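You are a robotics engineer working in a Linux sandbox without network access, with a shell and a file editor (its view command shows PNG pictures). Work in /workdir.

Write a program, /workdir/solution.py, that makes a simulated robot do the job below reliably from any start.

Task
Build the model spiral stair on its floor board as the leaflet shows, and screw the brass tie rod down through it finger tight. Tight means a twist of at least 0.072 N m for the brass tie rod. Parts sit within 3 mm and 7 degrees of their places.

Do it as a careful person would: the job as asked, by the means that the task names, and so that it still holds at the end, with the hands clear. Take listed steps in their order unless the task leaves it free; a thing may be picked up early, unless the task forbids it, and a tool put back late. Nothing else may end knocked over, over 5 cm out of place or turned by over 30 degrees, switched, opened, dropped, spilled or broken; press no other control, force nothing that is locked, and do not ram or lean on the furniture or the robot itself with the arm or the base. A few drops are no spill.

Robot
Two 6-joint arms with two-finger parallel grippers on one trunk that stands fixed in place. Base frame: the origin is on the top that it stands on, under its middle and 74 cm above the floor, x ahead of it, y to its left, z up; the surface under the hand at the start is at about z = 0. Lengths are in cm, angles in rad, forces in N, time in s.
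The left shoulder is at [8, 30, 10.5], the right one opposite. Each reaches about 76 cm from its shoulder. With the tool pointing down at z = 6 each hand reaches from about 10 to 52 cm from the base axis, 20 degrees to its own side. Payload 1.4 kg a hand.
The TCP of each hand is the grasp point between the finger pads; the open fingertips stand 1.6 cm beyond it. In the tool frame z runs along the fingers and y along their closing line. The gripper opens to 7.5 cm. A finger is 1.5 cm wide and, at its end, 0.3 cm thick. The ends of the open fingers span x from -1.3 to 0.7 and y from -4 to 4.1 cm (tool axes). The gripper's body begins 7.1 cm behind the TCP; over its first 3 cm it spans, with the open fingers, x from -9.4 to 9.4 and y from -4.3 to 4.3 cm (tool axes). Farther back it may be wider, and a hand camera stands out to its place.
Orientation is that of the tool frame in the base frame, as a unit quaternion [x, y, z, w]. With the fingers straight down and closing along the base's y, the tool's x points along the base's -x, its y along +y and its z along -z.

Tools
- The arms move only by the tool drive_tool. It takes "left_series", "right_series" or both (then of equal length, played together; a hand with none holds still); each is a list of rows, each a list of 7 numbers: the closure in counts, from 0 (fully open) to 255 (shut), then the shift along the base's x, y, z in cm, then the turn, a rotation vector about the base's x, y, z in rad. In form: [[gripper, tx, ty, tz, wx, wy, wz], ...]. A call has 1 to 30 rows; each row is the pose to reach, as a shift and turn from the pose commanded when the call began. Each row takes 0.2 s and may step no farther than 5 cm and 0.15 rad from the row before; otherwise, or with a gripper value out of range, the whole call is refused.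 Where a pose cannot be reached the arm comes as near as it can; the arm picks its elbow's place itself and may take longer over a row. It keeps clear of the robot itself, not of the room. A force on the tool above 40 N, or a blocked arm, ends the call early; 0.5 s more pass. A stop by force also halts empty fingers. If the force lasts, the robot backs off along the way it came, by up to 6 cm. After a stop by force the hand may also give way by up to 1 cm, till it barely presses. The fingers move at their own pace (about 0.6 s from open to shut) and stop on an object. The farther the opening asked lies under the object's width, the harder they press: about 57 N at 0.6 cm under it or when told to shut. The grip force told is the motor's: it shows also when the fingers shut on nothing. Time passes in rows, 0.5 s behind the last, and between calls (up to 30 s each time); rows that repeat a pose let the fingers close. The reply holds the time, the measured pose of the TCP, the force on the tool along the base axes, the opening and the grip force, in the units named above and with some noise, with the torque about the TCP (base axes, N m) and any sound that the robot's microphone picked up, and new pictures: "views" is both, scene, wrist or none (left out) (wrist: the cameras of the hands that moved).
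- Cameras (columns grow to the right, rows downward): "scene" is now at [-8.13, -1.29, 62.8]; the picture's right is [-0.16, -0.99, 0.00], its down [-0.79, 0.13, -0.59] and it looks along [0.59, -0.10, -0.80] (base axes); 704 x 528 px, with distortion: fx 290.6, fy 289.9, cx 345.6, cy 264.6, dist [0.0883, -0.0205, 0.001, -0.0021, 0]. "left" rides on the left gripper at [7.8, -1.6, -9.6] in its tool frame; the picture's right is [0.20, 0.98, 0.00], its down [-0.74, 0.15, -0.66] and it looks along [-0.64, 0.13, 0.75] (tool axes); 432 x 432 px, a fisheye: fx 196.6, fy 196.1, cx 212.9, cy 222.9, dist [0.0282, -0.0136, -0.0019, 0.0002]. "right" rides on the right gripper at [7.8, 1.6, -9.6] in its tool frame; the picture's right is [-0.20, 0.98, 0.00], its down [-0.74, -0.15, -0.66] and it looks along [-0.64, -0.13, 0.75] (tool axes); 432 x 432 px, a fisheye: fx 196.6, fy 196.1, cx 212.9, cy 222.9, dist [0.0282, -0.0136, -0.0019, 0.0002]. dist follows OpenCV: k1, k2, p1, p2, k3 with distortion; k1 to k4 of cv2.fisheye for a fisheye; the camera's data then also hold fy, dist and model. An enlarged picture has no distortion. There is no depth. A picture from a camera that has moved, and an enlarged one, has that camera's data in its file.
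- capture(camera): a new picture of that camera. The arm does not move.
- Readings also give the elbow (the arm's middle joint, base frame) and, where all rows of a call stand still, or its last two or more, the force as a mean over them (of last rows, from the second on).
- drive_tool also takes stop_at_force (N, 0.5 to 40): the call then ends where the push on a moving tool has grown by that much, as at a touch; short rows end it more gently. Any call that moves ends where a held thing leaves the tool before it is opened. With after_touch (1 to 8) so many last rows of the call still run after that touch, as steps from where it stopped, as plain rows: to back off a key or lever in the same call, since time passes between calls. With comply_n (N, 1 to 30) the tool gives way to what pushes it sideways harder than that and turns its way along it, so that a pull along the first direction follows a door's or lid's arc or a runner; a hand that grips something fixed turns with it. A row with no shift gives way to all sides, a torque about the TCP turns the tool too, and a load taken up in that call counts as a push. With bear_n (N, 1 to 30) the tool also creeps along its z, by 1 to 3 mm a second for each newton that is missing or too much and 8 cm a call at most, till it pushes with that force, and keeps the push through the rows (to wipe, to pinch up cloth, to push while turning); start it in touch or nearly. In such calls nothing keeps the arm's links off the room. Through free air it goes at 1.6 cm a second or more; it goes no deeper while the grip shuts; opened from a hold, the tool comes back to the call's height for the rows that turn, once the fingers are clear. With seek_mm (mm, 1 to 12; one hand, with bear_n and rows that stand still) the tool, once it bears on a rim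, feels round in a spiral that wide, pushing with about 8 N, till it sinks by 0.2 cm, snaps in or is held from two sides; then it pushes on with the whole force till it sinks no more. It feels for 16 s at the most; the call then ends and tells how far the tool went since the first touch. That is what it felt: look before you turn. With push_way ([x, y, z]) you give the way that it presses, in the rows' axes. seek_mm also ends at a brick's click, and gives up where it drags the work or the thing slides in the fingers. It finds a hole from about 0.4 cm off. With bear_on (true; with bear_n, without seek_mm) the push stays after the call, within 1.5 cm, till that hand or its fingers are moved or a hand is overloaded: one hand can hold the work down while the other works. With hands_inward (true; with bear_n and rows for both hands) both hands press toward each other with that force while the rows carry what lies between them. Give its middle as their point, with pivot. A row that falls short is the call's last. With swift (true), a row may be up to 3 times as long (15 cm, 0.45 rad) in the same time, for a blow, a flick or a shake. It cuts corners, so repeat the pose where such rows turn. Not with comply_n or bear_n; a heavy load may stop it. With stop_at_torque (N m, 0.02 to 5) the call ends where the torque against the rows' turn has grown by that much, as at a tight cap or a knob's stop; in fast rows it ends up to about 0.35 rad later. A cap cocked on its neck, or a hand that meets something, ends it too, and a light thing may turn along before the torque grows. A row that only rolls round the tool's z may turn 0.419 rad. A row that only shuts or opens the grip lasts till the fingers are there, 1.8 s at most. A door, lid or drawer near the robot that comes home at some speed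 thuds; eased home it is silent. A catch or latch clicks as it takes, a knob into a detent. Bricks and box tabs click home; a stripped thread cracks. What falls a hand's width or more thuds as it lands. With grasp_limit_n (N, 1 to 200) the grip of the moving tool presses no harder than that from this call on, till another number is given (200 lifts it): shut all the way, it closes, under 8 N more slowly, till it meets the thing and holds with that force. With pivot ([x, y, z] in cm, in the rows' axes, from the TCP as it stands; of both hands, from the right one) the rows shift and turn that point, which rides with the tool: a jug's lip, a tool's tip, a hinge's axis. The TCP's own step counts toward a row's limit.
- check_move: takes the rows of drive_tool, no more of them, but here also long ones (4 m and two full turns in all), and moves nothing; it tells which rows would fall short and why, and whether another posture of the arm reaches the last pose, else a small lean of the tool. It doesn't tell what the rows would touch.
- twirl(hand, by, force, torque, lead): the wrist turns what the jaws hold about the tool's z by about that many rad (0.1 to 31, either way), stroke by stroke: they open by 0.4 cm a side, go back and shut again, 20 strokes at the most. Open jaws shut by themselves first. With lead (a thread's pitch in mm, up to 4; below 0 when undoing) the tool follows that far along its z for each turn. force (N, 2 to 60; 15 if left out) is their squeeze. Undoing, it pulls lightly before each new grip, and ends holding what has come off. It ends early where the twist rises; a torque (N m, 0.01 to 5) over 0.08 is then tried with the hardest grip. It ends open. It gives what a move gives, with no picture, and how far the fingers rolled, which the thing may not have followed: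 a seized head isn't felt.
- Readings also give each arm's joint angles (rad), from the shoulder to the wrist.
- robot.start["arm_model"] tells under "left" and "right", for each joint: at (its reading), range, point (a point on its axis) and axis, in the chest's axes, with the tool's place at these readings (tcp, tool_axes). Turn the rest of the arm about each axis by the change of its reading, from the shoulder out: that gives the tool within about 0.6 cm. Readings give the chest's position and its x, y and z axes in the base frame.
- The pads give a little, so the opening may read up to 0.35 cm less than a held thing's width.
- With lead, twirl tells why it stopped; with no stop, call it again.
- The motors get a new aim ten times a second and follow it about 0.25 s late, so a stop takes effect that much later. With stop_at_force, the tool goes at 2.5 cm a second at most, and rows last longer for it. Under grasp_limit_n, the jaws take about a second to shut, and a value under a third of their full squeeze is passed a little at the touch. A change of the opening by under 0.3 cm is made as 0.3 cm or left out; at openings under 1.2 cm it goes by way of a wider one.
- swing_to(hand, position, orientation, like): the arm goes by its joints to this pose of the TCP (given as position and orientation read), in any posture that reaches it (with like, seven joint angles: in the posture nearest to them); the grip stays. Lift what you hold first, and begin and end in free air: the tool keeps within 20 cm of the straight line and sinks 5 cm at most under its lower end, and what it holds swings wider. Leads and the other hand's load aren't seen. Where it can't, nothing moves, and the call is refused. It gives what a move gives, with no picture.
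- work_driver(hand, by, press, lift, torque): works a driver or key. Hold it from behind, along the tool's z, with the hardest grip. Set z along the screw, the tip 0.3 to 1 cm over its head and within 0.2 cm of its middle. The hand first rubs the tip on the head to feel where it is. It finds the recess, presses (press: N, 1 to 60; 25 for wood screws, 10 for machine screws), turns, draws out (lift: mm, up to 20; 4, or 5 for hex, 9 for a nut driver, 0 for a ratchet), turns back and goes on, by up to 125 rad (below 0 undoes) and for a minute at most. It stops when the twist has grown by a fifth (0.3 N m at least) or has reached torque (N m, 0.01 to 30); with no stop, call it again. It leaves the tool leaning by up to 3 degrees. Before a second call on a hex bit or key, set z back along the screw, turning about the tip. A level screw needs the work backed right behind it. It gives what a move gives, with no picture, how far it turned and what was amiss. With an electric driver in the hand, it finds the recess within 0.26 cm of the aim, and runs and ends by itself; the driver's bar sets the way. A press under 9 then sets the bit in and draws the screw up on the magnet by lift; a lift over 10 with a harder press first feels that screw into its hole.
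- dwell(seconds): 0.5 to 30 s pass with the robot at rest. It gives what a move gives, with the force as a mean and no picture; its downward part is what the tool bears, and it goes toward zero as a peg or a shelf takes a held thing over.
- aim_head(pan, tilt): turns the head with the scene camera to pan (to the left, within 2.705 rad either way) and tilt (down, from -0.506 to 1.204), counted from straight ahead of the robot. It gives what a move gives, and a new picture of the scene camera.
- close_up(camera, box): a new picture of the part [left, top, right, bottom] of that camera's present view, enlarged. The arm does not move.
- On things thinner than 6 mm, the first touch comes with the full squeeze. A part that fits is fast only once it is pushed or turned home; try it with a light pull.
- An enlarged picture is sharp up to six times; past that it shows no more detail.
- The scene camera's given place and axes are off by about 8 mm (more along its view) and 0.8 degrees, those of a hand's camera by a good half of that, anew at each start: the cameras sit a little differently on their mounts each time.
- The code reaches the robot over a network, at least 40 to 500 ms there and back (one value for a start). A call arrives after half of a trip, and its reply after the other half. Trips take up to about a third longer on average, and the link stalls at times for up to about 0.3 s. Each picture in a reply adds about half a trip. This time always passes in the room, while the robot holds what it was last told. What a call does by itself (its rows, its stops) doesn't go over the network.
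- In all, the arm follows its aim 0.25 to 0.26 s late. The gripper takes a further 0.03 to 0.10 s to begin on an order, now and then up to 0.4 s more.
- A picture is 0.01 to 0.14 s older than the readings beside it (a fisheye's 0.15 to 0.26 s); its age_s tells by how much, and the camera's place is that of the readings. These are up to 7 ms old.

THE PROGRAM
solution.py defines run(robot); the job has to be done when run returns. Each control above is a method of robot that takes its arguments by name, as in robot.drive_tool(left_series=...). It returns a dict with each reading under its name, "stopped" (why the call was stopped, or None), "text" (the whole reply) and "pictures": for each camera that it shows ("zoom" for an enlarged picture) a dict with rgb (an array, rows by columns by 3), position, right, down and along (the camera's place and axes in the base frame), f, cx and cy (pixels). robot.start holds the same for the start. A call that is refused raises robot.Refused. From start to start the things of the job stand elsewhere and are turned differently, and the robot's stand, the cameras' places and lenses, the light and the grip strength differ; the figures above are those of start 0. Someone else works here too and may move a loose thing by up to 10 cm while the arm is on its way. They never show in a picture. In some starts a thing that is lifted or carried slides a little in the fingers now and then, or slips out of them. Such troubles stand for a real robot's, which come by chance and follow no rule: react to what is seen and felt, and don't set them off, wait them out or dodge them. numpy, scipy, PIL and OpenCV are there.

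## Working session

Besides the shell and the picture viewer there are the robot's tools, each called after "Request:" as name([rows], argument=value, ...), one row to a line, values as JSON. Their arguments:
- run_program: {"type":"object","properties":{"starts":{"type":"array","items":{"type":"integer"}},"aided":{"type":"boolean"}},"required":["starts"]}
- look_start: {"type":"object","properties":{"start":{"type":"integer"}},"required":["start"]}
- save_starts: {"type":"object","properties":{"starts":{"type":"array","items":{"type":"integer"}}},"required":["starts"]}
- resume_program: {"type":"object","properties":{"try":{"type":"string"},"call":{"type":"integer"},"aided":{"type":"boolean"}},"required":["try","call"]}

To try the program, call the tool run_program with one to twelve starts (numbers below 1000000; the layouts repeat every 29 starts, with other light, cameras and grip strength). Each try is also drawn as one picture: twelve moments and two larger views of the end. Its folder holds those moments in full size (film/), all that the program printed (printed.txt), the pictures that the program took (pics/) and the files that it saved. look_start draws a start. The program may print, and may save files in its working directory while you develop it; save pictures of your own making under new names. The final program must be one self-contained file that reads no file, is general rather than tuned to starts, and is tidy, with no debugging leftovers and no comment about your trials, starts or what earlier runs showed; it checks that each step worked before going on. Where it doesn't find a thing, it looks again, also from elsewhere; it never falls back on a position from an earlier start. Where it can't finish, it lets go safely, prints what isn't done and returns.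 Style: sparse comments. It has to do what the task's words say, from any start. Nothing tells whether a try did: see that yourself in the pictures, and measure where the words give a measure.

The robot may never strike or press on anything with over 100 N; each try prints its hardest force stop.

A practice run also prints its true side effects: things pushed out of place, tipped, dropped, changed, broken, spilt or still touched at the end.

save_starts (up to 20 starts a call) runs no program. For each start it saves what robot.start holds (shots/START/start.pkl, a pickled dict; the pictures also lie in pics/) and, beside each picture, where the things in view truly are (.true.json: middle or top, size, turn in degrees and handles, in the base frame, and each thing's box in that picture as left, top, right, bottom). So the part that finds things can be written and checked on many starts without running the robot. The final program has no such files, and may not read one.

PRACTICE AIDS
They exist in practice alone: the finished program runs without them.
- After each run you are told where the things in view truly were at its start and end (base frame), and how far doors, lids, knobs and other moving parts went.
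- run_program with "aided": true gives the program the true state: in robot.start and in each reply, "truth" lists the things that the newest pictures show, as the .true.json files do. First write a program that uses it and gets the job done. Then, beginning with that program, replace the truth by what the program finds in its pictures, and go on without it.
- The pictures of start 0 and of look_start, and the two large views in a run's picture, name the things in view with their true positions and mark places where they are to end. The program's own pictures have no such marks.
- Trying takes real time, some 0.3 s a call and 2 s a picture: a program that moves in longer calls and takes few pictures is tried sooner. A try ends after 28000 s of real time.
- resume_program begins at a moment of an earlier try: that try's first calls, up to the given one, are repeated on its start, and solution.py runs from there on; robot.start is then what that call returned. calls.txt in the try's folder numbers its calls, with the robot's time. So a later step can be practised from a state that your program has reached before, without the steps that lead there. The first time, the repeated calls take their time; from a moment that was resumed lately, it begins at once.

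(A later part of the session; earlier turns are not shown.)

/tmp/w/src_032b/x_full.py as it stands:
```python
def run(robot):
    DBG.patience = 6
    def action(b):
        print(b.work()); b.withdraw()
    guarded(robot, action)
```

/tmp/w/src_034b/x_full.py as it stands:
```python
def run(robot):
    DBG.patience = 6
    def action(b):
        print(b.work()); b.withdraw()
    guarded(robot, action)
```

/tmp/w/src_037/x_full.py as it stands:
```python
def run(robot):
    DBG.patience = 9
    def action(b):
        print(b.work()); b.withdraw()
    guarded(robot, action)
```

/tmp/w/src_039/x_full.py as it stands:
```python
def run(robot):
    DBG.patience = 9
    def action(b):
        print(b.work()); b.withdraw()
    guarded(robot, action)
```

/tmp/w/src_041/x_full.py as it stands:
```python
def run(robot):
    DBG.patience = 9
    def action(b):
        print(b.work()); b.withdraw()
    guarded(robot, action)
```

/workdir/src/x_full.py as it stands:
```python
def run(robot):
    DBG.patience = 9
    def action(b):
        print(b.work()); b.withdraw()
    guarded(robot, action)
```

View /workdir/runs/043_start105/film.png

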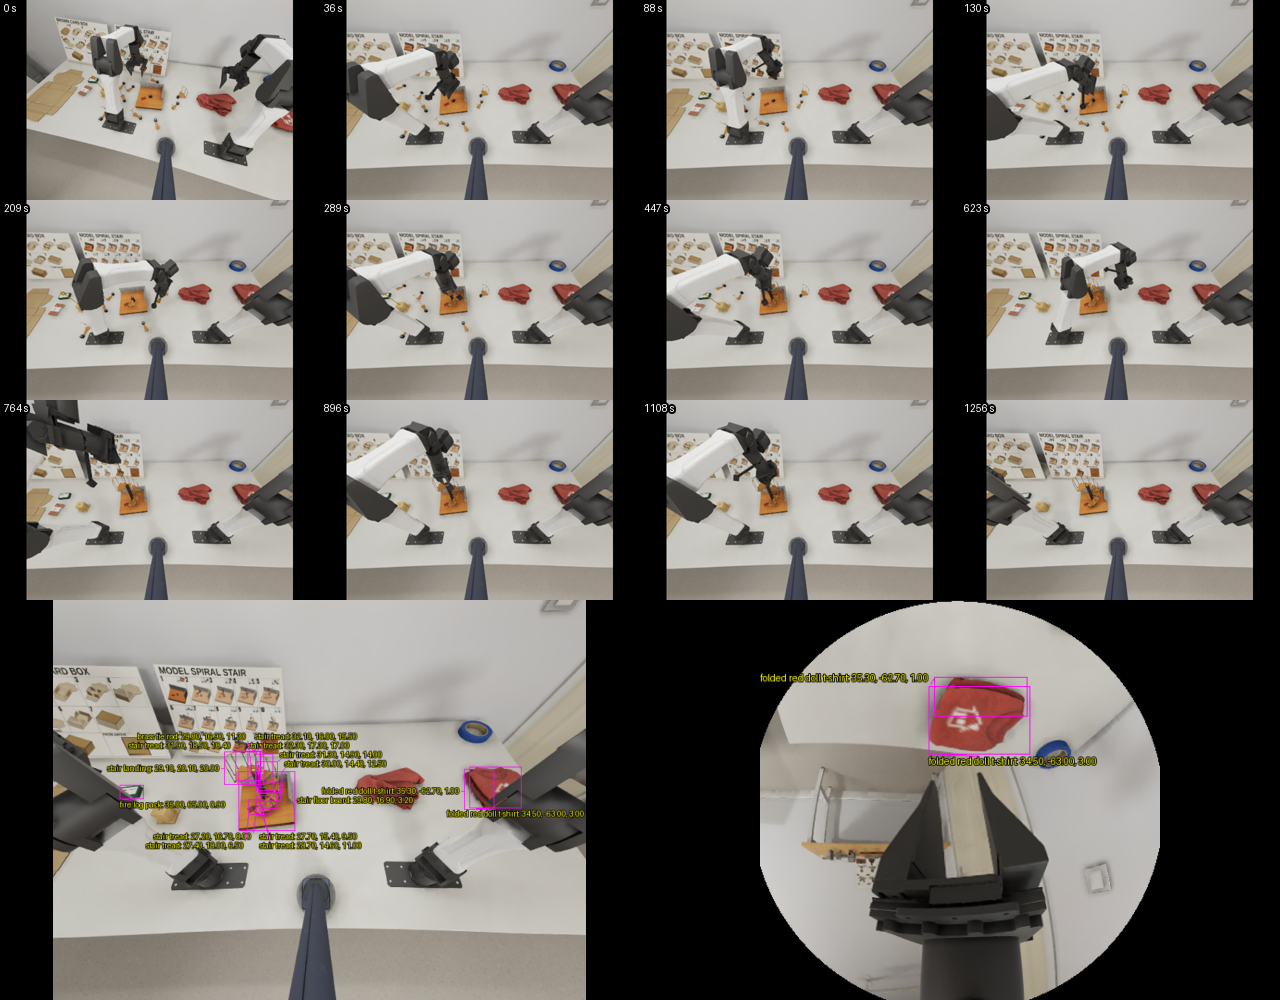

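```bash
cd /workdir; cat src/f_3stack.py | grep -v "#D$"
```

```text
# ---------------------------------------------------------------- stacking

HOPELESS = 30.0


def approach(level):
    """A part's last poses over its seat, kept off the rail of the tread below."""
    return [pose(None, [0, 1.5, max(3.0, 9.5 - seat(level)[2, 3])]), pose(None, [0, 0.5, 1.9]), np.eye(4)]


class Stacker(Mover):
    def lifting(self, grasps, T, things, leeway=0):
        """The effort of lifting a part from T, for each arm and grasp."""
        return np.array([lift_effort(arm, self.world.room(arm, things), T, grasps, leeway) for arm in self.arms])

    def seating(self, level):
        world, grasps = self.world, GRASPS[kind_at(level)]
        stages = [world.board.T @ seat(level) @ T for T in approach(level)[::-1]]
        costs = []
        for arm in self.arms:
            room = world.room(arm, world.fixed(level))
            local = apply(inv(stages[0]), room.balls[:, :3])
            room.balls = room.balls[(local[:, 2] + room.balls[:, 3] > 0) & (np.linalg.norm(local, axis=1) > 2)]
            costs.append(np.where(by_rail(grasps.poses), np.inf, grasps.cost + effort(arm, room, stages, grasps.poses)))
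        return np.array(costs)

    def choose(self):
        """The next move as arm, part, grasp and the place on the table to take it to (None: to its seat)."""
        world = self.world
        level, parts = len(world.stack), [p for p in world.parts if not p.fallen]
        levels = range(level, TREADS + 1)
        seats = {k: self.seating(k) for k in levels}
        for part in world.parts:
            urgent = all(p.kind is not kind_at(level) for p in parts)
            move = part.fallen and self.righting(part, seats[level if part.kind is TREAD else TREADS], 1 if urgent else 0.5)
            if move:
                return move
        now = [self.lifting(GRASPS[p.kind].poses, p.T, world.things(p)) + 3 * p.failures for p in parts]
        later = [{k: self.lifting(GRASPS[p.kind].poses, p.T, world.fixed(k)) for k in (3, 6, 9) if k > level} for p in parts]
        cost = np.full((len(parts), len(levels)), 1e4)
        for (i, p), k in itertools.product(enumerate(parts), levels):
            if p.kind is kind_at(k):
                lift = now[i] if k == level else later[i][3 * math.ceil(k / 3)]
                cost[i, k - level] = min((lift + seats[k]).min(), HOPELESS * (1 + np.isinf(lift).all() * (1 + (k == level))))
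        cost[:, 0] -= 200
        order = {level + k: i for i, k in zip(*linear_sum_assignment(cost))}
        for k, i in order.items():
            if cost[i, k - level] == 2 * HOPELESS:
                move = self.restage(parts[i], GRASPS[parts[i].kind], now[i], seats[k])
                if move:
                    return move
        i = order.get(level)
        if i is None or parts[i].kind is not kind_at(level):
            raise Halted(f'no {kind_at(level).name} is to be seen')
        total = now[i] + seats[level]
        if total.min() < HOPELESS:
            a, g = np.unravel_index(total.argmin(), total.shape)
            return self.arms[a], parts[i], GRASPS[parts[i].kind].poses[g], None
        move = self.restage(parts[i], GRASPS[parts[i].kind], now[i], seats[level])
        if move is None:
            for arm in self.arms:
                arm.barred, arm.caution = [], arm.caution * 0.5
            raise Halted(f'the {parts[i].kind.name} is out of reach')
        return move

    def righting(self, part, seating, leeway):
        """A move that puts a fallen part back on its feet, or None."""
        grasps = fallen_grasps(part.kind, part.T)
        if len(grasps.cost) == 0:
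            return None
        lift = self.lifting(grasps.poses, part.T, self.world.things(part), leeway)
        best = np.argsort((lift + grasps.cost).min(0))[:100]
        return self.restage(part, Grasps(*(a[best] for a in grasps)), lift[:, best], seating)

    def bare_places(self, foot, others, own=None):
        """Random poses on the table at which these points find it bare, or taken only by the thing that is to go there."""
        world = self.world
        for arm in self.arms:
            self.park(arm)
        view, hiding = world.scene(), world.arm_bodies()
        bare = (np.ptp(view.rgb, axis=2) < 28) & (view.rgb.mean(2) > 110)
        taken = np.vstack([t.balls for t in others])[:, :2]
        for x, y, turn in self.rng.uniform([10, world.area[0, 1] + 8, -np.pi], [world.back - 4, world.area[1, 1] - 8, np.pi], (3000, 3)):
            T = pose(rz(turn), [x, y, 0])
            points = apply(T, foot)
            free = view.sample(view.project(points), bare * 1.0) > 0.9
            if own:
                free |= cdist(points[:, :2], own.balls[:, :2]).min(1) < 1.5
            if free.all() and cdist(points[:, :2], taken).min() > 2 and world.shown(view, hiding, T[None, :3, 3])[0] == 1:
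                yield T

    def restage(self, part, grasps, lift, seating):
        """A move to a bare place on the table from which the part can be seated, or None."""
        world, kind = self.world, part.kind
        if np.isinf(lift).all():
            return None
        others = [t for t in world.parts if t is not part] + world.fixed(TREADS)
        foot, best = kind.balls[kind.balls[:, 2] < 1, :3], (np.inf, None)
        for tried, T in enumerate(self.bare_places(np.vstack([ring(2.5, 0, 8), 1.3 * foot, foot]), others, part)):
            there = self.lifting(GRASPS[kind].poses, T, others)
            first = lift + grasps.cost + (self.lifting(grasps.puts, T, others) if part.fallen else there)
            cost = 0.5 * first.min() + min((there + seating).min(), 2 * HOPELESS + 0.2 * np.linalg.norm(T[:2, 3] - [26, 0]))
            if cost < best[0]:
                a, g = np.unravel_index(first.argmin(), first.shape)
                best = cost, (self.arms[a], part, grasps.poses[g], T)
            if tried > (150 if best[0] < HOPELESS else 500):
                break
        return best[1]

    def pick(self, arm, part, grasp, spot):
        """Lifts a part, unless it is no longer as it was planned for."""
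        world, kind, planned, height = self.world, part.kind, part.T, hover(grasp)
        self.acquaint(arm)
        self.move(arm, raised(part.T, height) @ grasp, part.T @ grasp)
        if part not in world.glance(arm, part.T[:2, 3], target=part) and not (world.upset and world.sight_fallen(arm, part)):
            world.parts.remove(part)
            arm.barred.append(arm.joints)
            raise Halted(f'a {kind.name} is gone')
        if part.kind is not kind or np.linalg.norm(between(planned, part.T) * [1, 1, 1, 8, 8, 8]) > 2 - part.fallen:
            return
        if np.isinf(lift_effort(arm, world.room(arm, world.things(part)), part.T, grasp[None], part.fallen)[0]):
            return
        arm.check(arm.solve(part.T[None] @ grasp), 0.7)
        arm.line(raised(part.T, 2.5) @ grasp)
        L = inv(arm.tool) @ part.T
        views = [arm.look(), arm.look(apply(L, HUB_BOX), 1.6)]
        others = [arm.body()] + [(t.kind.solids, inv(arm.tool) @ t.T) for t in world.things(part) if t.distance(part) < 22]
        L, share = self.track(kind, L, views, others, 0.6)
        shift, turn = np.linalg.norm(between(arm.tool @ L, part.T).reshape(2, 3), axis=1)
        if share < 0.65 or shift > 1.2 or turn > 0.07 + 0.1 * part.fallen:
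            part.failures += 1
            arm.barred.append(arm.solve(part.T @ grasp))
            arm.line(raised(arm.tool, height - 2.5))
            return
        arm.anchor(L, part.T)
        arm.line(raised(part.T, 0.2) @ grasp, 0.7)
        if np.abs(arm.settle(part.T @ grasp, near=(0.1, 0.1, 0.08), angle=0.03) * [1, 1, 1.5, 4, 4, 4]).max() > 0.35:
            arm.barred.append(arm.solve(part.T @ grasp))
            arm.line(raised(arm.tool, height))
            return
        L = inv(arm.tool) @ part.T
        arm.grip(0)
        if abs(arm.gap - (0.2 if by_rail(grasp) else 1.95)) > 0.45:
            part.failures += 1
            raise Halted('the grasp missed')
        world.parts.remove(part)
        L[1, 3] = inv(grasp)[1, 3]
        world.held = Hold(arm, part, L, spot)
        arm.line(raised(arm.tool, height))
        self.in_hand()

    def track(self, kind, L, views, others, reach):
        """Fits a part near a pose in the tool's frame; if that fits badly, from poses slid along the fingers, too."""
        best = L, 0.0
        for attempt in range(14):
            T = L
            if attempt:
                turn = rot([0, self.rng.normal() * 0.012 * attempt, 0])
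                T = pose(turn, self.rng.normal(size=3) * [1, 0.2, 1] * 0.035 * attempt) @ L
            if attempt or reach > 0.3:
                T = fit(kind.solids, T, views[:1], others, max(reach, 0.6))[0]
            T, share, _ = fit(kind.solids, T, views, others, 0.2)
            if share > best[1] + 0.06:
                best = T, share
            if best[1] > 0.78 - 0.015 * attempt:
                break
        return best

    def in_hand(self):
        hold = self.world.held
        arm, kind, L = hold.arm, hold.kind, hold.L
        views = [arm.look(), arm.look(apply(L, HUB_BOX), 1.4)]
        T, share = self.track(kind, L, views, [arm.body()], 0.4)
        if share < 0.55 or hold.lost:
            raise Halted(f'the {kind.name} is not in the fingers as it should be')
        hold.L = T
        return T

    def local_seat(self, B, views, others):
        """The next seat, from the topmost part rather than from the board as a whole."""
        world, level = self.world, len(self.world.stack)
        if level == 0:
            foot = fit(BOARD.solids[-4:], B, views, others + [(BOARD.solids[:-4], B)], 0.15, sigma=[0.05] * 3 + [1e-4] * 3)[0]
            return foot @ seat(0)
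        below = [(BOARD.solids, B)] + [(TREAD.solids, B @ T) for T in world.stack[:-1]]
        top = inv(B) @ fit(TREAD.solids, B @ world.stack[-1], views, others + below, 0.15, sigma=(0.1, 0.1, 0.1, 0.003, 0.003, 0.05))[0]
        twist = heading(inv(seat(level - 1)) @ world.stack[-1]) + np.clip(heading(inv(world.stack[-1]) @ top), -0.015, 0.015)
        return B @ pose(None, top[:3, 3] - seat(level - 1)[:3, 3]) @ seat(level) @ pose(rz(twist - np.clip(twist, -0.02, 0.02)))

    def sight(self, arm, kind, L, reach=0.25):
        """The held part and its seat, both in the tool's frame."""
        world, level = self.world, len(self.world.stack)
        stair = world.stair_model()
        B = inv(arm.tool) @ world.board.T
        below = apply(B @ seat(level), block([-1.2, 1.2], [-1.2, 1.2], [-1.3, 0]))
        views = [arm.look(), arm.look(np.vstack([apply(L, HUB_BOX), below]))]
        L, held = self.track(kind, L, views, [arm.body(), (stair, B)], 0.25)
        others = [arm.body(), (kind.solids, L)]
        B, share = self.fit_stair(arm, views, others, reach)
        S = self.local_seat(B, views, others)
        if min(held, share) < 0.5:
            raise Halted(f'the {kind.name} or its seat is not to be seen')
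        arm.anchor(B, world.board.T)
        if world.held:
            world.held.L = L
        return L, S

    def poise(self, L, target, aside):
        """Brings the held part to where lowering it leads onto the spigot, or that far aside of it."""
        arm, kind = self.world.held.arm, self.world.held.kind
        for _ in range(5):
            poised = nudge(raised(target, SPIGOT - 0.05), np.r_[aside, 0, 0, 0] - 0.35 * arm.dip(L)[1])
            if np.linalg.norm(between(arm.tool @ L, poised)[:3]) > 0.6:
                arm.line(raised(poised, 0.1) @ inv(L), 1.2)
            arm.settle(poised, L, (0.05, 0.05, 0.13))
            L, S = self.sight(arm, kind, L)
            target = arm.tool @ S
            miss = between(target, arm.tool @ L)
            miss += arm.dip(L)[1] * (miss[2] - SPIGOT + 0.05) - np.r_[aside, 0, 0, 0]
            if np.linalg.norm(miss[:2]) < 0.08 and np.abs(miss[3:]).max() < 0.035:
                break
        return L, target, np.linalg.norm(miss[:2]) < 0.2 and np.abs(miss[3:]).max() < 0.06

    def descend(self, L, target):
        """Lowers the held part while it stays on its line, pressing harder where friction holds it up."""
        arm = self.world.held.arm
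        miss, press = between(target, arm.tool @ L), 0.0
        for _ in range(6):
            arm.lower(L, min(miss[2], 0.6) + press)
            before, miss = miss, between(target, arm.tool @ L)
            if miss[2] < 0.1 or np.linalg.norm(miss[:2]) > 0.3:
                break
            if before[2] - miss[2] < 0.04:
                if press > 0.9 or miss[2] > SPIGOT - 0.09:
                    break
                press += 0.5
        if press:
            arm.send([arm.joints])

    def mate(self, L, target):
        """Works the held part down onto the spigot."""
        arm, kind = self.world.held.arm, self.world.held.kind
        # The camera judges depth less well than width, so further tries go along its line of sight.
        along = unit(arm.tool[:3, :3] @ (L[:3, 3] - arm.camera.eye) * [1, 1, 0])
        for shift in (0, -0.07, 0.07, 0, -0.14, 0.14):
            L, target, ready = self.poise(L, target, shift * along)
            if not ready:
                continue
            self.descend(L, target)
            L, S = self.sight(arm, kind, L)
            target, height = arm.tool @ S, (inv(S) @ L)[2, 3]
            if height < 0.22:
                return L
            arm.lower(L, height - SPIGOT - 0.3)
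        raise Halted(f'the {kind.name} will not go onto its seat')

    def release(self, arm, kind, L):
        """Lets go of a part on its seat; gives its pose and the seat's, and whether it sits."""
        arm.grip(OPEN)
        self.world.held = None
        for _ in range(2):
            L, S = self.sight(arm, kind, L)
            miss = between(np.eye(4), inv(S) @ L)
            if miss[2] < 0.2 and np.linalg.norm(miss[:3]) < 0.45 and np.abs(miss[3:5]).max() < 0.05 and abs(miss[5]) < 0.1:
                return L, S, True
            self.link.call('dwell', seconds=1.5)
        return L, S, False

    def place(self):
        world, level, hold = self.world, len(self.world.stack), self.world.held
        arm, kind, L = hold.arm, hold.kind, hold.L
        over, beside, _ = approach(level)
        self.move(arm, world.board.T @ seat(level) @ over @ inv(L))
        L, S = self.sight(arm, kind, L, 1.0)
        target = arm.tool @ S
        arm.line(target @ beside @ inv(L), 1.2)
        for _ in range(3):
            L, S, sits = self.release(arm, kind, self.mate(L, target))
            if sits:
                break
            target = arm.tool @ S
            arm.grip(0)
            if not 1.5 < arm.gap < 2.4:
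                raise Halted(f'the {kind.name} does not sit')
            world.held = hold
            arm.lower(L, -SPIGOT - 0.2)
            L, S = self.sight(arm, kind, L)
        else:
            raise Halted(f'the {kind.name} does not sit')
        twist = wrap(heading(inv(seat(level)) @ inv(world.board.T) @ arm.tool @ L))
        world.stack.append(seat(level) @ pose(rz(twist)))
        self.back_off(arm, 1.0)

    def set_down(self):
        """Stands the held part on its spot or, if that keeps failing, puts it back as it was."""
        world, hold = self.world, self.world.held
        arm, part, height = hold.arm, hold.thing, hover(inv(hold.L))
        T = part.T
        if hold.spot is not None and hold.failures < 2:
            T = hold.spot @ setting(part.kind, inv(hold.L))[0] if part.fallen else hold.spot
        self.move(arm, raised(T, height) @ inv(hold.L), T @ inv(hold.L))
        with contextlib.suppress(Halted):
            self.in_hand()
        arm.line(raised(T, 1.0) @ inv(hold.L))
        arm.line(raised(T, -0.2) @ inv(hold.L), 0.4)
        arm.grip(OPEN)
        world.held = None
        part.T = upright(T)
        world.parts.append(part)
        arm.line(raised(arm.tool, height))
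        if part not in world.glance(arm, T[:2, 3], target=part):
            raise Halted(f'the {part.kind.name} does not stand where it was put')

    def step(self):
        arm, part, grasp, spot = self.choose()
        self.pick(arm, part, grasp, spot)
```

```bash
cd /workdir; cat src/e_plan.py src/f_5screw.py | grep -v "#D$"; cat dev/final.py
```

```text
# ---------------------------------------------------------------- keeping clear

@functools.lru_cache(None)
def hand_shape(side, gap):
    """Six-sided blocks that hold the fingers, the gripper and its camera: their planes and their corners."""
    g, cam = gap / 2, 1.7 if side == 'right' else -1.7
    fingers = np.vstack([block([-0.7, 0.45], [-g - 0.25, g + 0.25], [1.6]), block([-6.5, 0.45], [-g - 2.4, g + 2.4], [-4.8])])
    pieces = [fingers, block([-8.5, 0.7], [-g - 2.5, g + 2.5], [-7, -4.6]), block([-9.4, 0.9], [-4.5, 4.5], [-10.1, -6.3]),
              block([-9, -1], [-4, 4], [-17, -10]), block([-1, 7], [cam / 2 - 1.3, cam / 2 + 1.3], [-14.5, -10]),
              block([6.4, 10], [cam - 1.7, cam + 1.7], [-12, -8.4])]
    solids = [Solid(points, HAND) for points in pieces]
    return np.vstack([s.normals for s in solids]), np.hstack([s.offsets for s in solids]), np.vstack(pieces)


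def hand_distance(points, shape):
    outside = np.maximum(points @ shape[0].T - shape[1], 0)
    return np.sqrt(np.square(outside).reshape(len(points), len(shape[1]) // 6, 6).sum(2).min(1))


def strung(a, b, radius):
    n = int(np.linalg.norm(np.subtract(b, a)) / (0.6 * radius)) + 2
    return np.c_[np.linspace(a, b, n), np.full(n, radius)]


class Room:
    """Obstacles as balls, over a floor that things not yet seen may reach up to, and in front of the leaning leaflets."""
    CLUTTER, LEAFLET_SLOPE = 2.5, 0.5

    def __init__(self, balls, body, floor, back, bases):
        self.balls, self.body, self.floor, self.back, self.bases = balls, body, floor, back, bases

    def clearance(self, arm, qs, gap, load=None, low=False):
        """Least distance at each row of joint angles. With low, fingers and load may go down to the table,
        and it is left to the robot to judge a close pass of its own body."""
        T, joints = arm.links(np.atleast_2d(qs))
        R, p = T[:, :3, :3], T[:, :3, 3]
        shape = hand_shape(arm.side, round(gap, 1))
        corners = shape[2] if load is None else np.vstack([load[:, :3], shape[2]])
        span = np.linalg.norm(corners - [0, 0, -6], axis=1).max() + 4
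        along = np.linspace(0, 1, 6)[:, None, None]
        upper, *fore = (joints[:, k] + along * (joints[:, k + 1] - joints[:, k]) for k in range(4))

        def beside(balls, limb, radius):
            tall = balls[balls[:, 2] + balls[:, 3] > limb[..., 2].min() - 10]
            return (cdist(limb.reshape(-1, 3), tall[:, :3]) - tall[:, 3]).min(1, initial=10).reshape(len(limb), -1).min(0) - radius

        def distance(balls):
            least = np.full(len(T), 4.0)
            i, j = np.nonzero(cdist(p - 6 * R[:, :, 2], balls[:, :3]) - balls[:, 3] < span)
            local = np.einsum('nk,nkl->nl', balls[j, :3] - p[i], R[i])
            apart = hand_distance(local, shape)
            if load is not None and len(local):
                apart = np.minimum(apart, cdist(local, load[:, :3]).min(1) - load[0, 3])
            np.minimum.at(least, i, apart - balls[j, 3])
            return np.minimum(least, beside(balls, np.vstack(fore), 4.2))

        # The robot keeps its hand cameras wide of the arms' bases.
        lens = np.linspace([9.8, 2, -11.1], [10.5, 2, -5], 3) * [1, -np.sign(arm.chain.base[1]), 1] @ R.transpose(0, 2, 1) + p[:, None]
        lens[..., 2] = np.maximum(lens[..., 2] - 8.6, 0)
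        lens = (np.linalg.norm(lens[:, None] - self.bases[:, None], axis=3) - [7.4, 5.9, 4.4]).min((1, 2))
        folded = hand_distance(np.einsum('snk,nkl->snl', upper - p, R).reshape(-1, 3), shape).reshape(6, -1).min(0) - 4.0
        own = np.min([distance(self.body), lens, folded], 0)
        outer = np.hstack([corners @ R.transpose(0, 2, 1) + p[:, None], joints[:, 4:] + [3.8, 0, -2]])
        return np.min([distance(self.balls), beside(self.balls, upper[2:], 5.4), np.maximum(own, 0.35 + 0.13 * own) if low else own,
                       outer[:, -33 if low else 0:, 2].min(1) - (self.CLUTTER if low else self.floor),
                       (self.back + self.LEAFLET_SLOPE * outer[..., 2] - outer[..., 0]).min(1)], 0)

    def route(self, arm, goal, gap, load=None):
        """Corners of a free path through joint space, or None."""
        start = arm.joints
        rng = np.random.default_rng(1)
        ends = np.array([start, goal])
        at_ends = self.clearance(arm, ends, gap, load)

        def apart(A, B):
            return (cdist(arm.chain.fk(A)[:, :3, 3], arm.chain.fk(B)[:, :3, 3]) + 12 * cdist(A, B, 'chebyshev'))

        def free(qs, margin):
            need = np.minimum(margin, (at_ends - 0.3 + 0.12 * apart(qs, ends)).min(1))
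            return self.clearance(arm, qs, gap, load) >= need

        for margin, count in ((2.5, 0), (2.5, 250), (2.0, 600), (1.2, 900)):
            share = np.clip(rng.uniform(-0.5, 1.5, (count, 1)), 0, 1)
            T = arm.chain.fk(start + share * (goal - start))
            spread = rng.choice([3, 6, 12], count)[:, None]
            T[:, :3, 3] += np.c_[rng.normal(size=(count, 2)) * spread, rng.uniform(0, 14, count)]
            out = rz(np.arctan2(T[:, 1, 3] - arm.chain.base[1], T[:, 0, 3] - arm.chain.base[0]))
            T[:, :3, :3] = (out @ about(1, -rng.uniform(0, 0.5, count)) @ rz(rng.normal(size=count) * 0.3)
                            @ out.transpose(0, 2, 1) @ T[:, :3, :3])
            vias = arm.chain.ik(T)
            vias = vias[arm.chain.spare(vias) > 0.06]
            nodes = np.vstack([ends, vias[free(vias, margin + 0.3)][:200] if len(vias) else vias])
            cost = apart(nodes, nodes) + 8
            checked = set()
            for _ in range(350):
                lengths, before = dijkstra(cost, indices=1, return_predecessors=True)
                if np.isinf(lengths[0]):
                    break
                way = [0]
                while way[-1] != 1:
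                    way.append(before[way[-1]])
                for a, b in zip(way, way[1:]):
                    if (a, b) not in checked:
                        if not free(np.linspace(nodes[a], nodes[b], 2 + int(cost[a, b] / 2)), margin).all():
                            cost[a, b] = cost[b, a] = np.inf
                            break
                        checked.add((a, b))
                else:
                    return nodes[way[1:]]
        return None


# ---------------------------------------------------------------- grasps

Grasps = collections.namedtuple('Grasps', 'poses cost puts')


def standing_grasps(kind):
    """All ways to take a standing part: tool poses in the part's frame, each with a cost of its own.
    Those by the handrail serve only to move it to a better place."""
    tilts = np.linspace(-0.42, 0.7, 9)
    yaw, tilt = (a.ravel() for a in np.meshgrid(np.radians(np.arange(0, 360, 12)), tilts))
    middle, half = np.mean(kind.fan), np.ptp(kind.fan) / 2
    over_plate = np.abs(np.abs(wrap(yaw - middle)) - np.pi / 2) < half + 0.55
    height = np.where(over_plate, 0.6, 0.35) + np.maximum(0, -0.29 * np.cos(tilt) - 1.29 * np.sin(tilt))
    corner = np.c_[-0.4 * np.cos(yaw), -0.4 * np.sin(yaw), height]
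    T = np.array([pose(R, c - R @ [0.4, 0, 1.6]) for R, c in zip(tool_axes(yaw, tilt), corner)])
    railing = kind.balls[kind.balls[:, 2] > 0.8]
    railing = railing[np.hypot(railing[:, 0], railing[:, 1]) > 4, :3]
    room = np.array([min(hand_distance(apply(inv(raised(t, h)), railing), hand_shape(side, OPEN)).min()
                         for h in (0, 1.5, 3) for side in ('left', 'right')) for t in T])
    hidden = np.clip(np.abs(wrap(yaw + np.pi - middle + 0.25)) - 1.7, 0, 2)
    cost = 3 * np.abs(tilt - 0.42) + 6 * np.clip(0.27 - tilt, 0, 1) + 0.6 * over_plate + 0.9 * hidden + 1 / np.clip(room, 0.1, 2.5)

    side, lean = (a.ravel() for a in np.meshgrid([-np.pi / 2, np.pi / 2], np.linspace(-1, 1, 9) * (0.64 if kind is TREAD else 0.3)))
    rail = [pose(R, polar(6, *kind.post) - R @ [-0.4, 0, 0.5]) for R in tool_axes(kind.post[0] + side, lean)]
    poses = np.vstack([T[room > 0.7], rail])
    return Grasps(poses, np.r_[cost[room > 0.7], 5 + 2 * np.abs(lean)], poses)


def finger_room(tool, points, gap=OPEN, heights=(0, 0.7, 1.5, 3, 5)):
    """The least distance of the fingers from these points, with the tool at these heights over its pose."""
    local = apply(inv(tool), points - np.multiply.outer(heights, UP)[:, None])
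    return min((local @ s.normals.T - s.offsets).max(-1).min() for s in gripper_model(gap))


def setting(kind, grasp):
    """The pose over its place in which a part so held is let go, as near upright as the hand can bring it; and the cost."""
    leans = tool_axes(0, np.linspace(-0.7, 0.8, 16))[:, None] @ about(0, np.linspace(-0.6, 0.6, 13))
    ups = leans[..., 2, :].reshape(-1, 3) @ grasp[:3, :3].T
    hand = np.vstack([hand_shape(side, OPEN)[2][-32:] for side in ('left', 'right')])
    part, fingers, body = ((points @ ups.T).min(0) for points in (kind.skin, apply(grasp, FINGERTIPS), apply(grasp, hand)))
    height = np.max([-part, 0.4 - fingers, Room.CLUTTER + 0.4 - body], 0)
    cost = 6 * np.square(np.arccos(np.clip(ups[:, 2], -1, 1))) + 2.5 * (height + part)
    return pose(onto(ups[cost.argmin()], UP), height[cost.argmin()] * UP), cost.min()


def fallen_grasps(kind, T):
    """Ways to take a part that lies at T by its hub or its post, each with the tool's pose for putting it on its feet."""
    turns = tool_axes(*(a.ravel() for a in np.meshgrid(*[np.radians(np.arange(0, 360, 10))] * 2)))
    sites = [(z * UP, 2.4) for z in (0.75, 1.15)] + [(polar(6, kind.post[0], z), 0.7) for z in (1.5, 2.8, 4.2)]
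    poses, costs, puts, skin = [], [], [], apply(T, kind.skin)
    for (site, width), R in itertools.product(sites, turns[(T[:3, :3] @ turns)[:, 2, 2] < -0.7]):
        grasp = pose(R, site - R @ [-0.3, 0, 0.95])
        if apply(T @ grasp, FINGERTIPS)[:, 2].min() < 0.1 or finger_room(T @ grasp, skin, width, [0]) < 0.08:
            continue
        room = finger_room(T @ grasp, skin)
        if room > 0.15:
            rest, cost = setting(kind, grasp)
            poses.append(grasp)
            puts.append(rest @ grasp)
            costs.append(cost + 0.4 / room + 1.5 * by_rail(grasp) + 2 * (finger_room(puts[-1], kind.skin) < 0.1))
    return Grasps(np.reshape(poses, (-1, 4, 4)), np.array(costs), np.reshape(puts, (-1, 4, 4)))


def by_rail(grasps):
    return np.hypot(grasps[..., 0, 3], grasps[..., 1, 3]) > 4


def hover(grasps):
    """How far the hand goes straight down to a part, and up with it."""
    return np.where(by_rail(grasps), 4.0, 8.0)


GRASPS = {kind: standing_grasps(kind) for kind in (TREAD, LANDING)}
FINGERTIPS = np.vstack([s.points for s in gripper_model(OPEN)])


def effort(arm, room, stages, grasps, heights=0, leeway=0):
    """How awkward each grasp is while its part goes through these poses; infinite where it can't be done.
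    Leeway, from 0 to 1, gives up the margins."""
    tools = np.array(stages)[:, None] @ grasps
    tools[..., 2, 3] += heights
    qs = arm.solve(tools)
    spare = arm.chain.spare(qs).min(0) + 0.1 * leeway
    clear = np.zeros(len(grasps))
    ok = spare > 0.07
    for q in arm.barred:
        ok &= np.abs(qs - q).max(2).min(0) > 0.07
    if ok.any():
        clear[ok] = room.clearance(arm, qs[:, ok].reshape(-1, 6), OPEN, low=True).reshape(len(stages), -1).min(0) + 0.45 * leeway
    reach = np.linalg.norm(stages[0][:2, 3] - arm.chain.base[:2])
    cost = 0.25 / np.clip(spare, 0.01, 0.4) + 2 / np.clip(clear, 0.01, 3) + (max(reach - 34, 0) / 9) ** 2
    return np.where(ok & (clear > 0.2), cost, np.inf)


def lift_effort(arm, room, T, grasps, leeway=0):
    """As effort, with more where something would hide the part's hub from the hand's camera."""
    cost = effort(arm, room, [T] * 3, grasps, np.outer([0, 0.4, 1], hover(grasps)), leeway)
    ok, hub = np.isfinite(cost), apply(T, HUB_MIDDLE)
    near = room.balls[np.linalg.norm(room.balls[:, :3] - hub, axis=1) < 15]
    if ok.any() and len(near):
        sightlines = np.linspace(hub, (raised(T, 2.5) @ grasps[ok] @ arm.camera.T)[:, :3, 3], 10)
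        free = (cdist(sightlines.reshape(-1, 3), near[:, :3]) - near[:, 3]).min(1).reshape(10, -1).min(0)
        cost[ok] += 5 * (free < 0.4)
    return cost
# ---------------------------------------------------------------- screwing the rod down

PITCH, TIGHT = 0.07, 0.13


def turning_grasp(yaw, tilt):
    """As knob_grasp, but with the fingertips above the knob's underside, clear of the column."""
    R = tool_axes(yaw, tilt)
    return pose(R, polar(-0.2, yaw, ROD_SHAFT + 0.37) - R @ [0.4, 0, 1.6])


class Crank:
    """One hand's way round the knob."""

    def __init__(self, arm, world, tilt):
        self.arm, self.world, self.tilt = arm, world, tilt

    @property
    def yaw(self):
        return heading(self.arm.tool @ inv(turning_grasp(0, self.tilt)))

    def grasp(self, yaw):
        return self.world.rod.T @ turning_grasp(yaw, self.tilt)

    def swing(self, goal, press=0.0, stride=0.12, **options):
        yaws = np.linspace(self.yaw, goal, 2 + int(abs(goal - self.yaw) / stride))[1:]
        qs = self.arm.solve(np.array([raised(self.grasp(yaw), -press) for yaw in yaws]))
        if not self.arm.chain.spare(qs).min() > -0.02:
            raise Halted('the knob is out of reach')
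        self.arm.follow(qs, **options)

    def stroke(self, goal, press):
        """Turns the gripped knob; tells whether the twist ended that."""
        try:
            self.swing(goal, press, 0.09, stop_at_torque=TIGHT)
        except Halted as stop:
            if 'torque' in str(stop):
                return True
            if 'left the tool' not in str(stop):
                raise
        return False


class Screwer(Threader):
    def plan_turn(self):
        """Arm, tilt and the widest run of yaws, clockwise, through which the hand can turn the knob."""
        plans = []
        stages = [pose(None, self.world.board.T[:3, 3] + (TOP - ROD_SHAFT + h) * UP) for h in (0, 1.0)]
        for arm, tilt in itertools.product(self.arms, (0.3, 0.4, 0.45, 0.5, 0.6, 0.7)):
            cost = effort(arm, self.round_column(arm), stages, np.array([turning_grasp(yaw, tilt) for yaw in YAWS]))
            for i, j in itertools.combinations(range(len(YAWS)), 2):
                if j - i > 2:
                    plans.append((cost[i:j + 1].max() + 6 * tilt - min(j - i, 10), arm, tilt, YAWS[[j, i]]))
        cost, *plan = min(plans, key=lambda p: p[0])
        if np.isinf(cost):
            raise Halted('the knob is out of reach')
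        return plan

    def sight_knob(self, arm, reach=0.5):
        """Corrects the arm by the knob; gives the gap between the knob and the column."""
        world = self.world
        stair, rod = world.stair_model(), inv(world.board.T) @ world.rod.T
        views = [arm.look()]
        B = self.fit_stair(arm, views, [arm.body(), (ROD.solids, inv(arm.tool) @ world.rod.T)], reach)[0]
        views.append(arm.look(apply(B @ rod, KNOB_BOX), 1.3))
        B, share, _ = fit(stair, B, views, [arm.body(), (ROD.solids, B @ rod)], 0.25)
        B = self.mouth(B, views, [arm.body(), (ROD.solids, B @ rod)], 0.3) @ pose(None, -TOP * UP)
        local, others = [v.moved(inv(B)) for v in views], [(arm.body()[0], inv(B)), (stair, np.eye(4))]
        rod, own, _ = fit_rod(rod, local, others, reach * 0.6, sigma=(0.02, 0.02, 1, 1e-4, 1e-4, 1e-4))
        knob = apply(rod, ROD_SHAFT * UP)
        if share < 0.45 or own < 0.4:
            raise Halted('the knob is not to be seen')
        arm.anchor(B @ pose(None, knob * [1, 1, 0]), world.board.T)
        return knob[2] - TOP

    def screw(self):
        """Turns the knob in strokes till it lies on the column and twice running stops the hand by its twist."""
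        world = self.world
        arm, tilt, (first, last) = self.plan_turn()
        crank, middle = Crank(arm, world, tilt), (first + last) / 2

        def believe(gap):
            world.rod.T = pose(None, world.board.T[:3, 3] + (TOP - ROD_SHAFT + max(gap, 0)) * UP)
            return gap

        self.acquaint(arm)
        self.move(arm, crank.grasp(middle) @ pose(None, -4 * UP))
        believe(self.sight_knob(arm, 1.5))
        arm.line(crank.grasp(middle), 1.2)
        self.sight_knob(arm)
        for yaw in np.linspace(last, first, 4):
            crank.swing(yaw)
            start = gap = self.sight_knob(arm)
        believe(gap)
        stops, turned, look = 0, 0.0, False
        while turned < 16 * 2 * np.pi:
            if turned:
                crank.swing(first)
            if look or gap < 0.2 or self.rng.random() < 0.3:
                gap = believe(0.5 * gap + 0.5 * self.sight_knob(arm))
            arm.settle(crank.grasp(first), near=(0.15, 0.15, 0.11), angle=0.035, rounds=3)
            arm.grip(0, 20 if gap > 0.2 else 40)
            press = min(0.1 + 0.01 * turned, 0.3) if gap > start - 0.12 and gap > 0.3 else 0
            stopped = 1.25 < arm.gap < 1.65 and crank.stroke(last, press)
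            angle = first - crank.yaw
            arm.grip(2.5, 20)
            stops = stops + 1 if stopped and (angle < 0.7 or not stops) else 0
            if stops >= 2 and gap < 0.17:
                world.tight = True
                self.draw_back(arm)
                return
            if stops > 4:
                raise Halted('the tie rod binds before it is down')
            gap = believe(gap - PITCH * angle / (2 * np.pi))
            turned, look = turned + max(angle, 1.0), angle < first - last - 0.2
        raise Halted('the tie rod does not come tight')
import re, subprocess
names = 'a_geom b_vis c_models c_search d_arm e_plan f_1world f_2moves f_3stack f_4rod f_5screw f_6job'.split()
text = '\n\n'.join(open(f'/workdir/src/{n}.py').read().strip('\n') + '\n' for n in names)
lines = [l for l in text.split('\n') if not l.rstrip().endswith('#D')]
out = '\n'.join(lines)
assert 'DBG' not in out and 'save_state' not in out
open('/workdir/solution.py', 'w').write(out)
subprocess.run(['python3', '-m', 'py_compile', '/workdir/solution.py'], check=True)
print(len(lines), 'lines, longest', max(map(len, lines)))
```

```bash
cd /workdir; cp -r src /tmp/w/src_044; ./build.sh x_full.py; python3 dev/undef.py solution.py | grep -v "unused local"; df -h /workdir | tail -1; du -sh runs
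```

```text
unused globals ['Resumed', 'load_state', 'os', 'run', 'standing_grasps']
unused methods []
/dev/vda        252G  7.5G   74G  10% /
6.0G	runs
```

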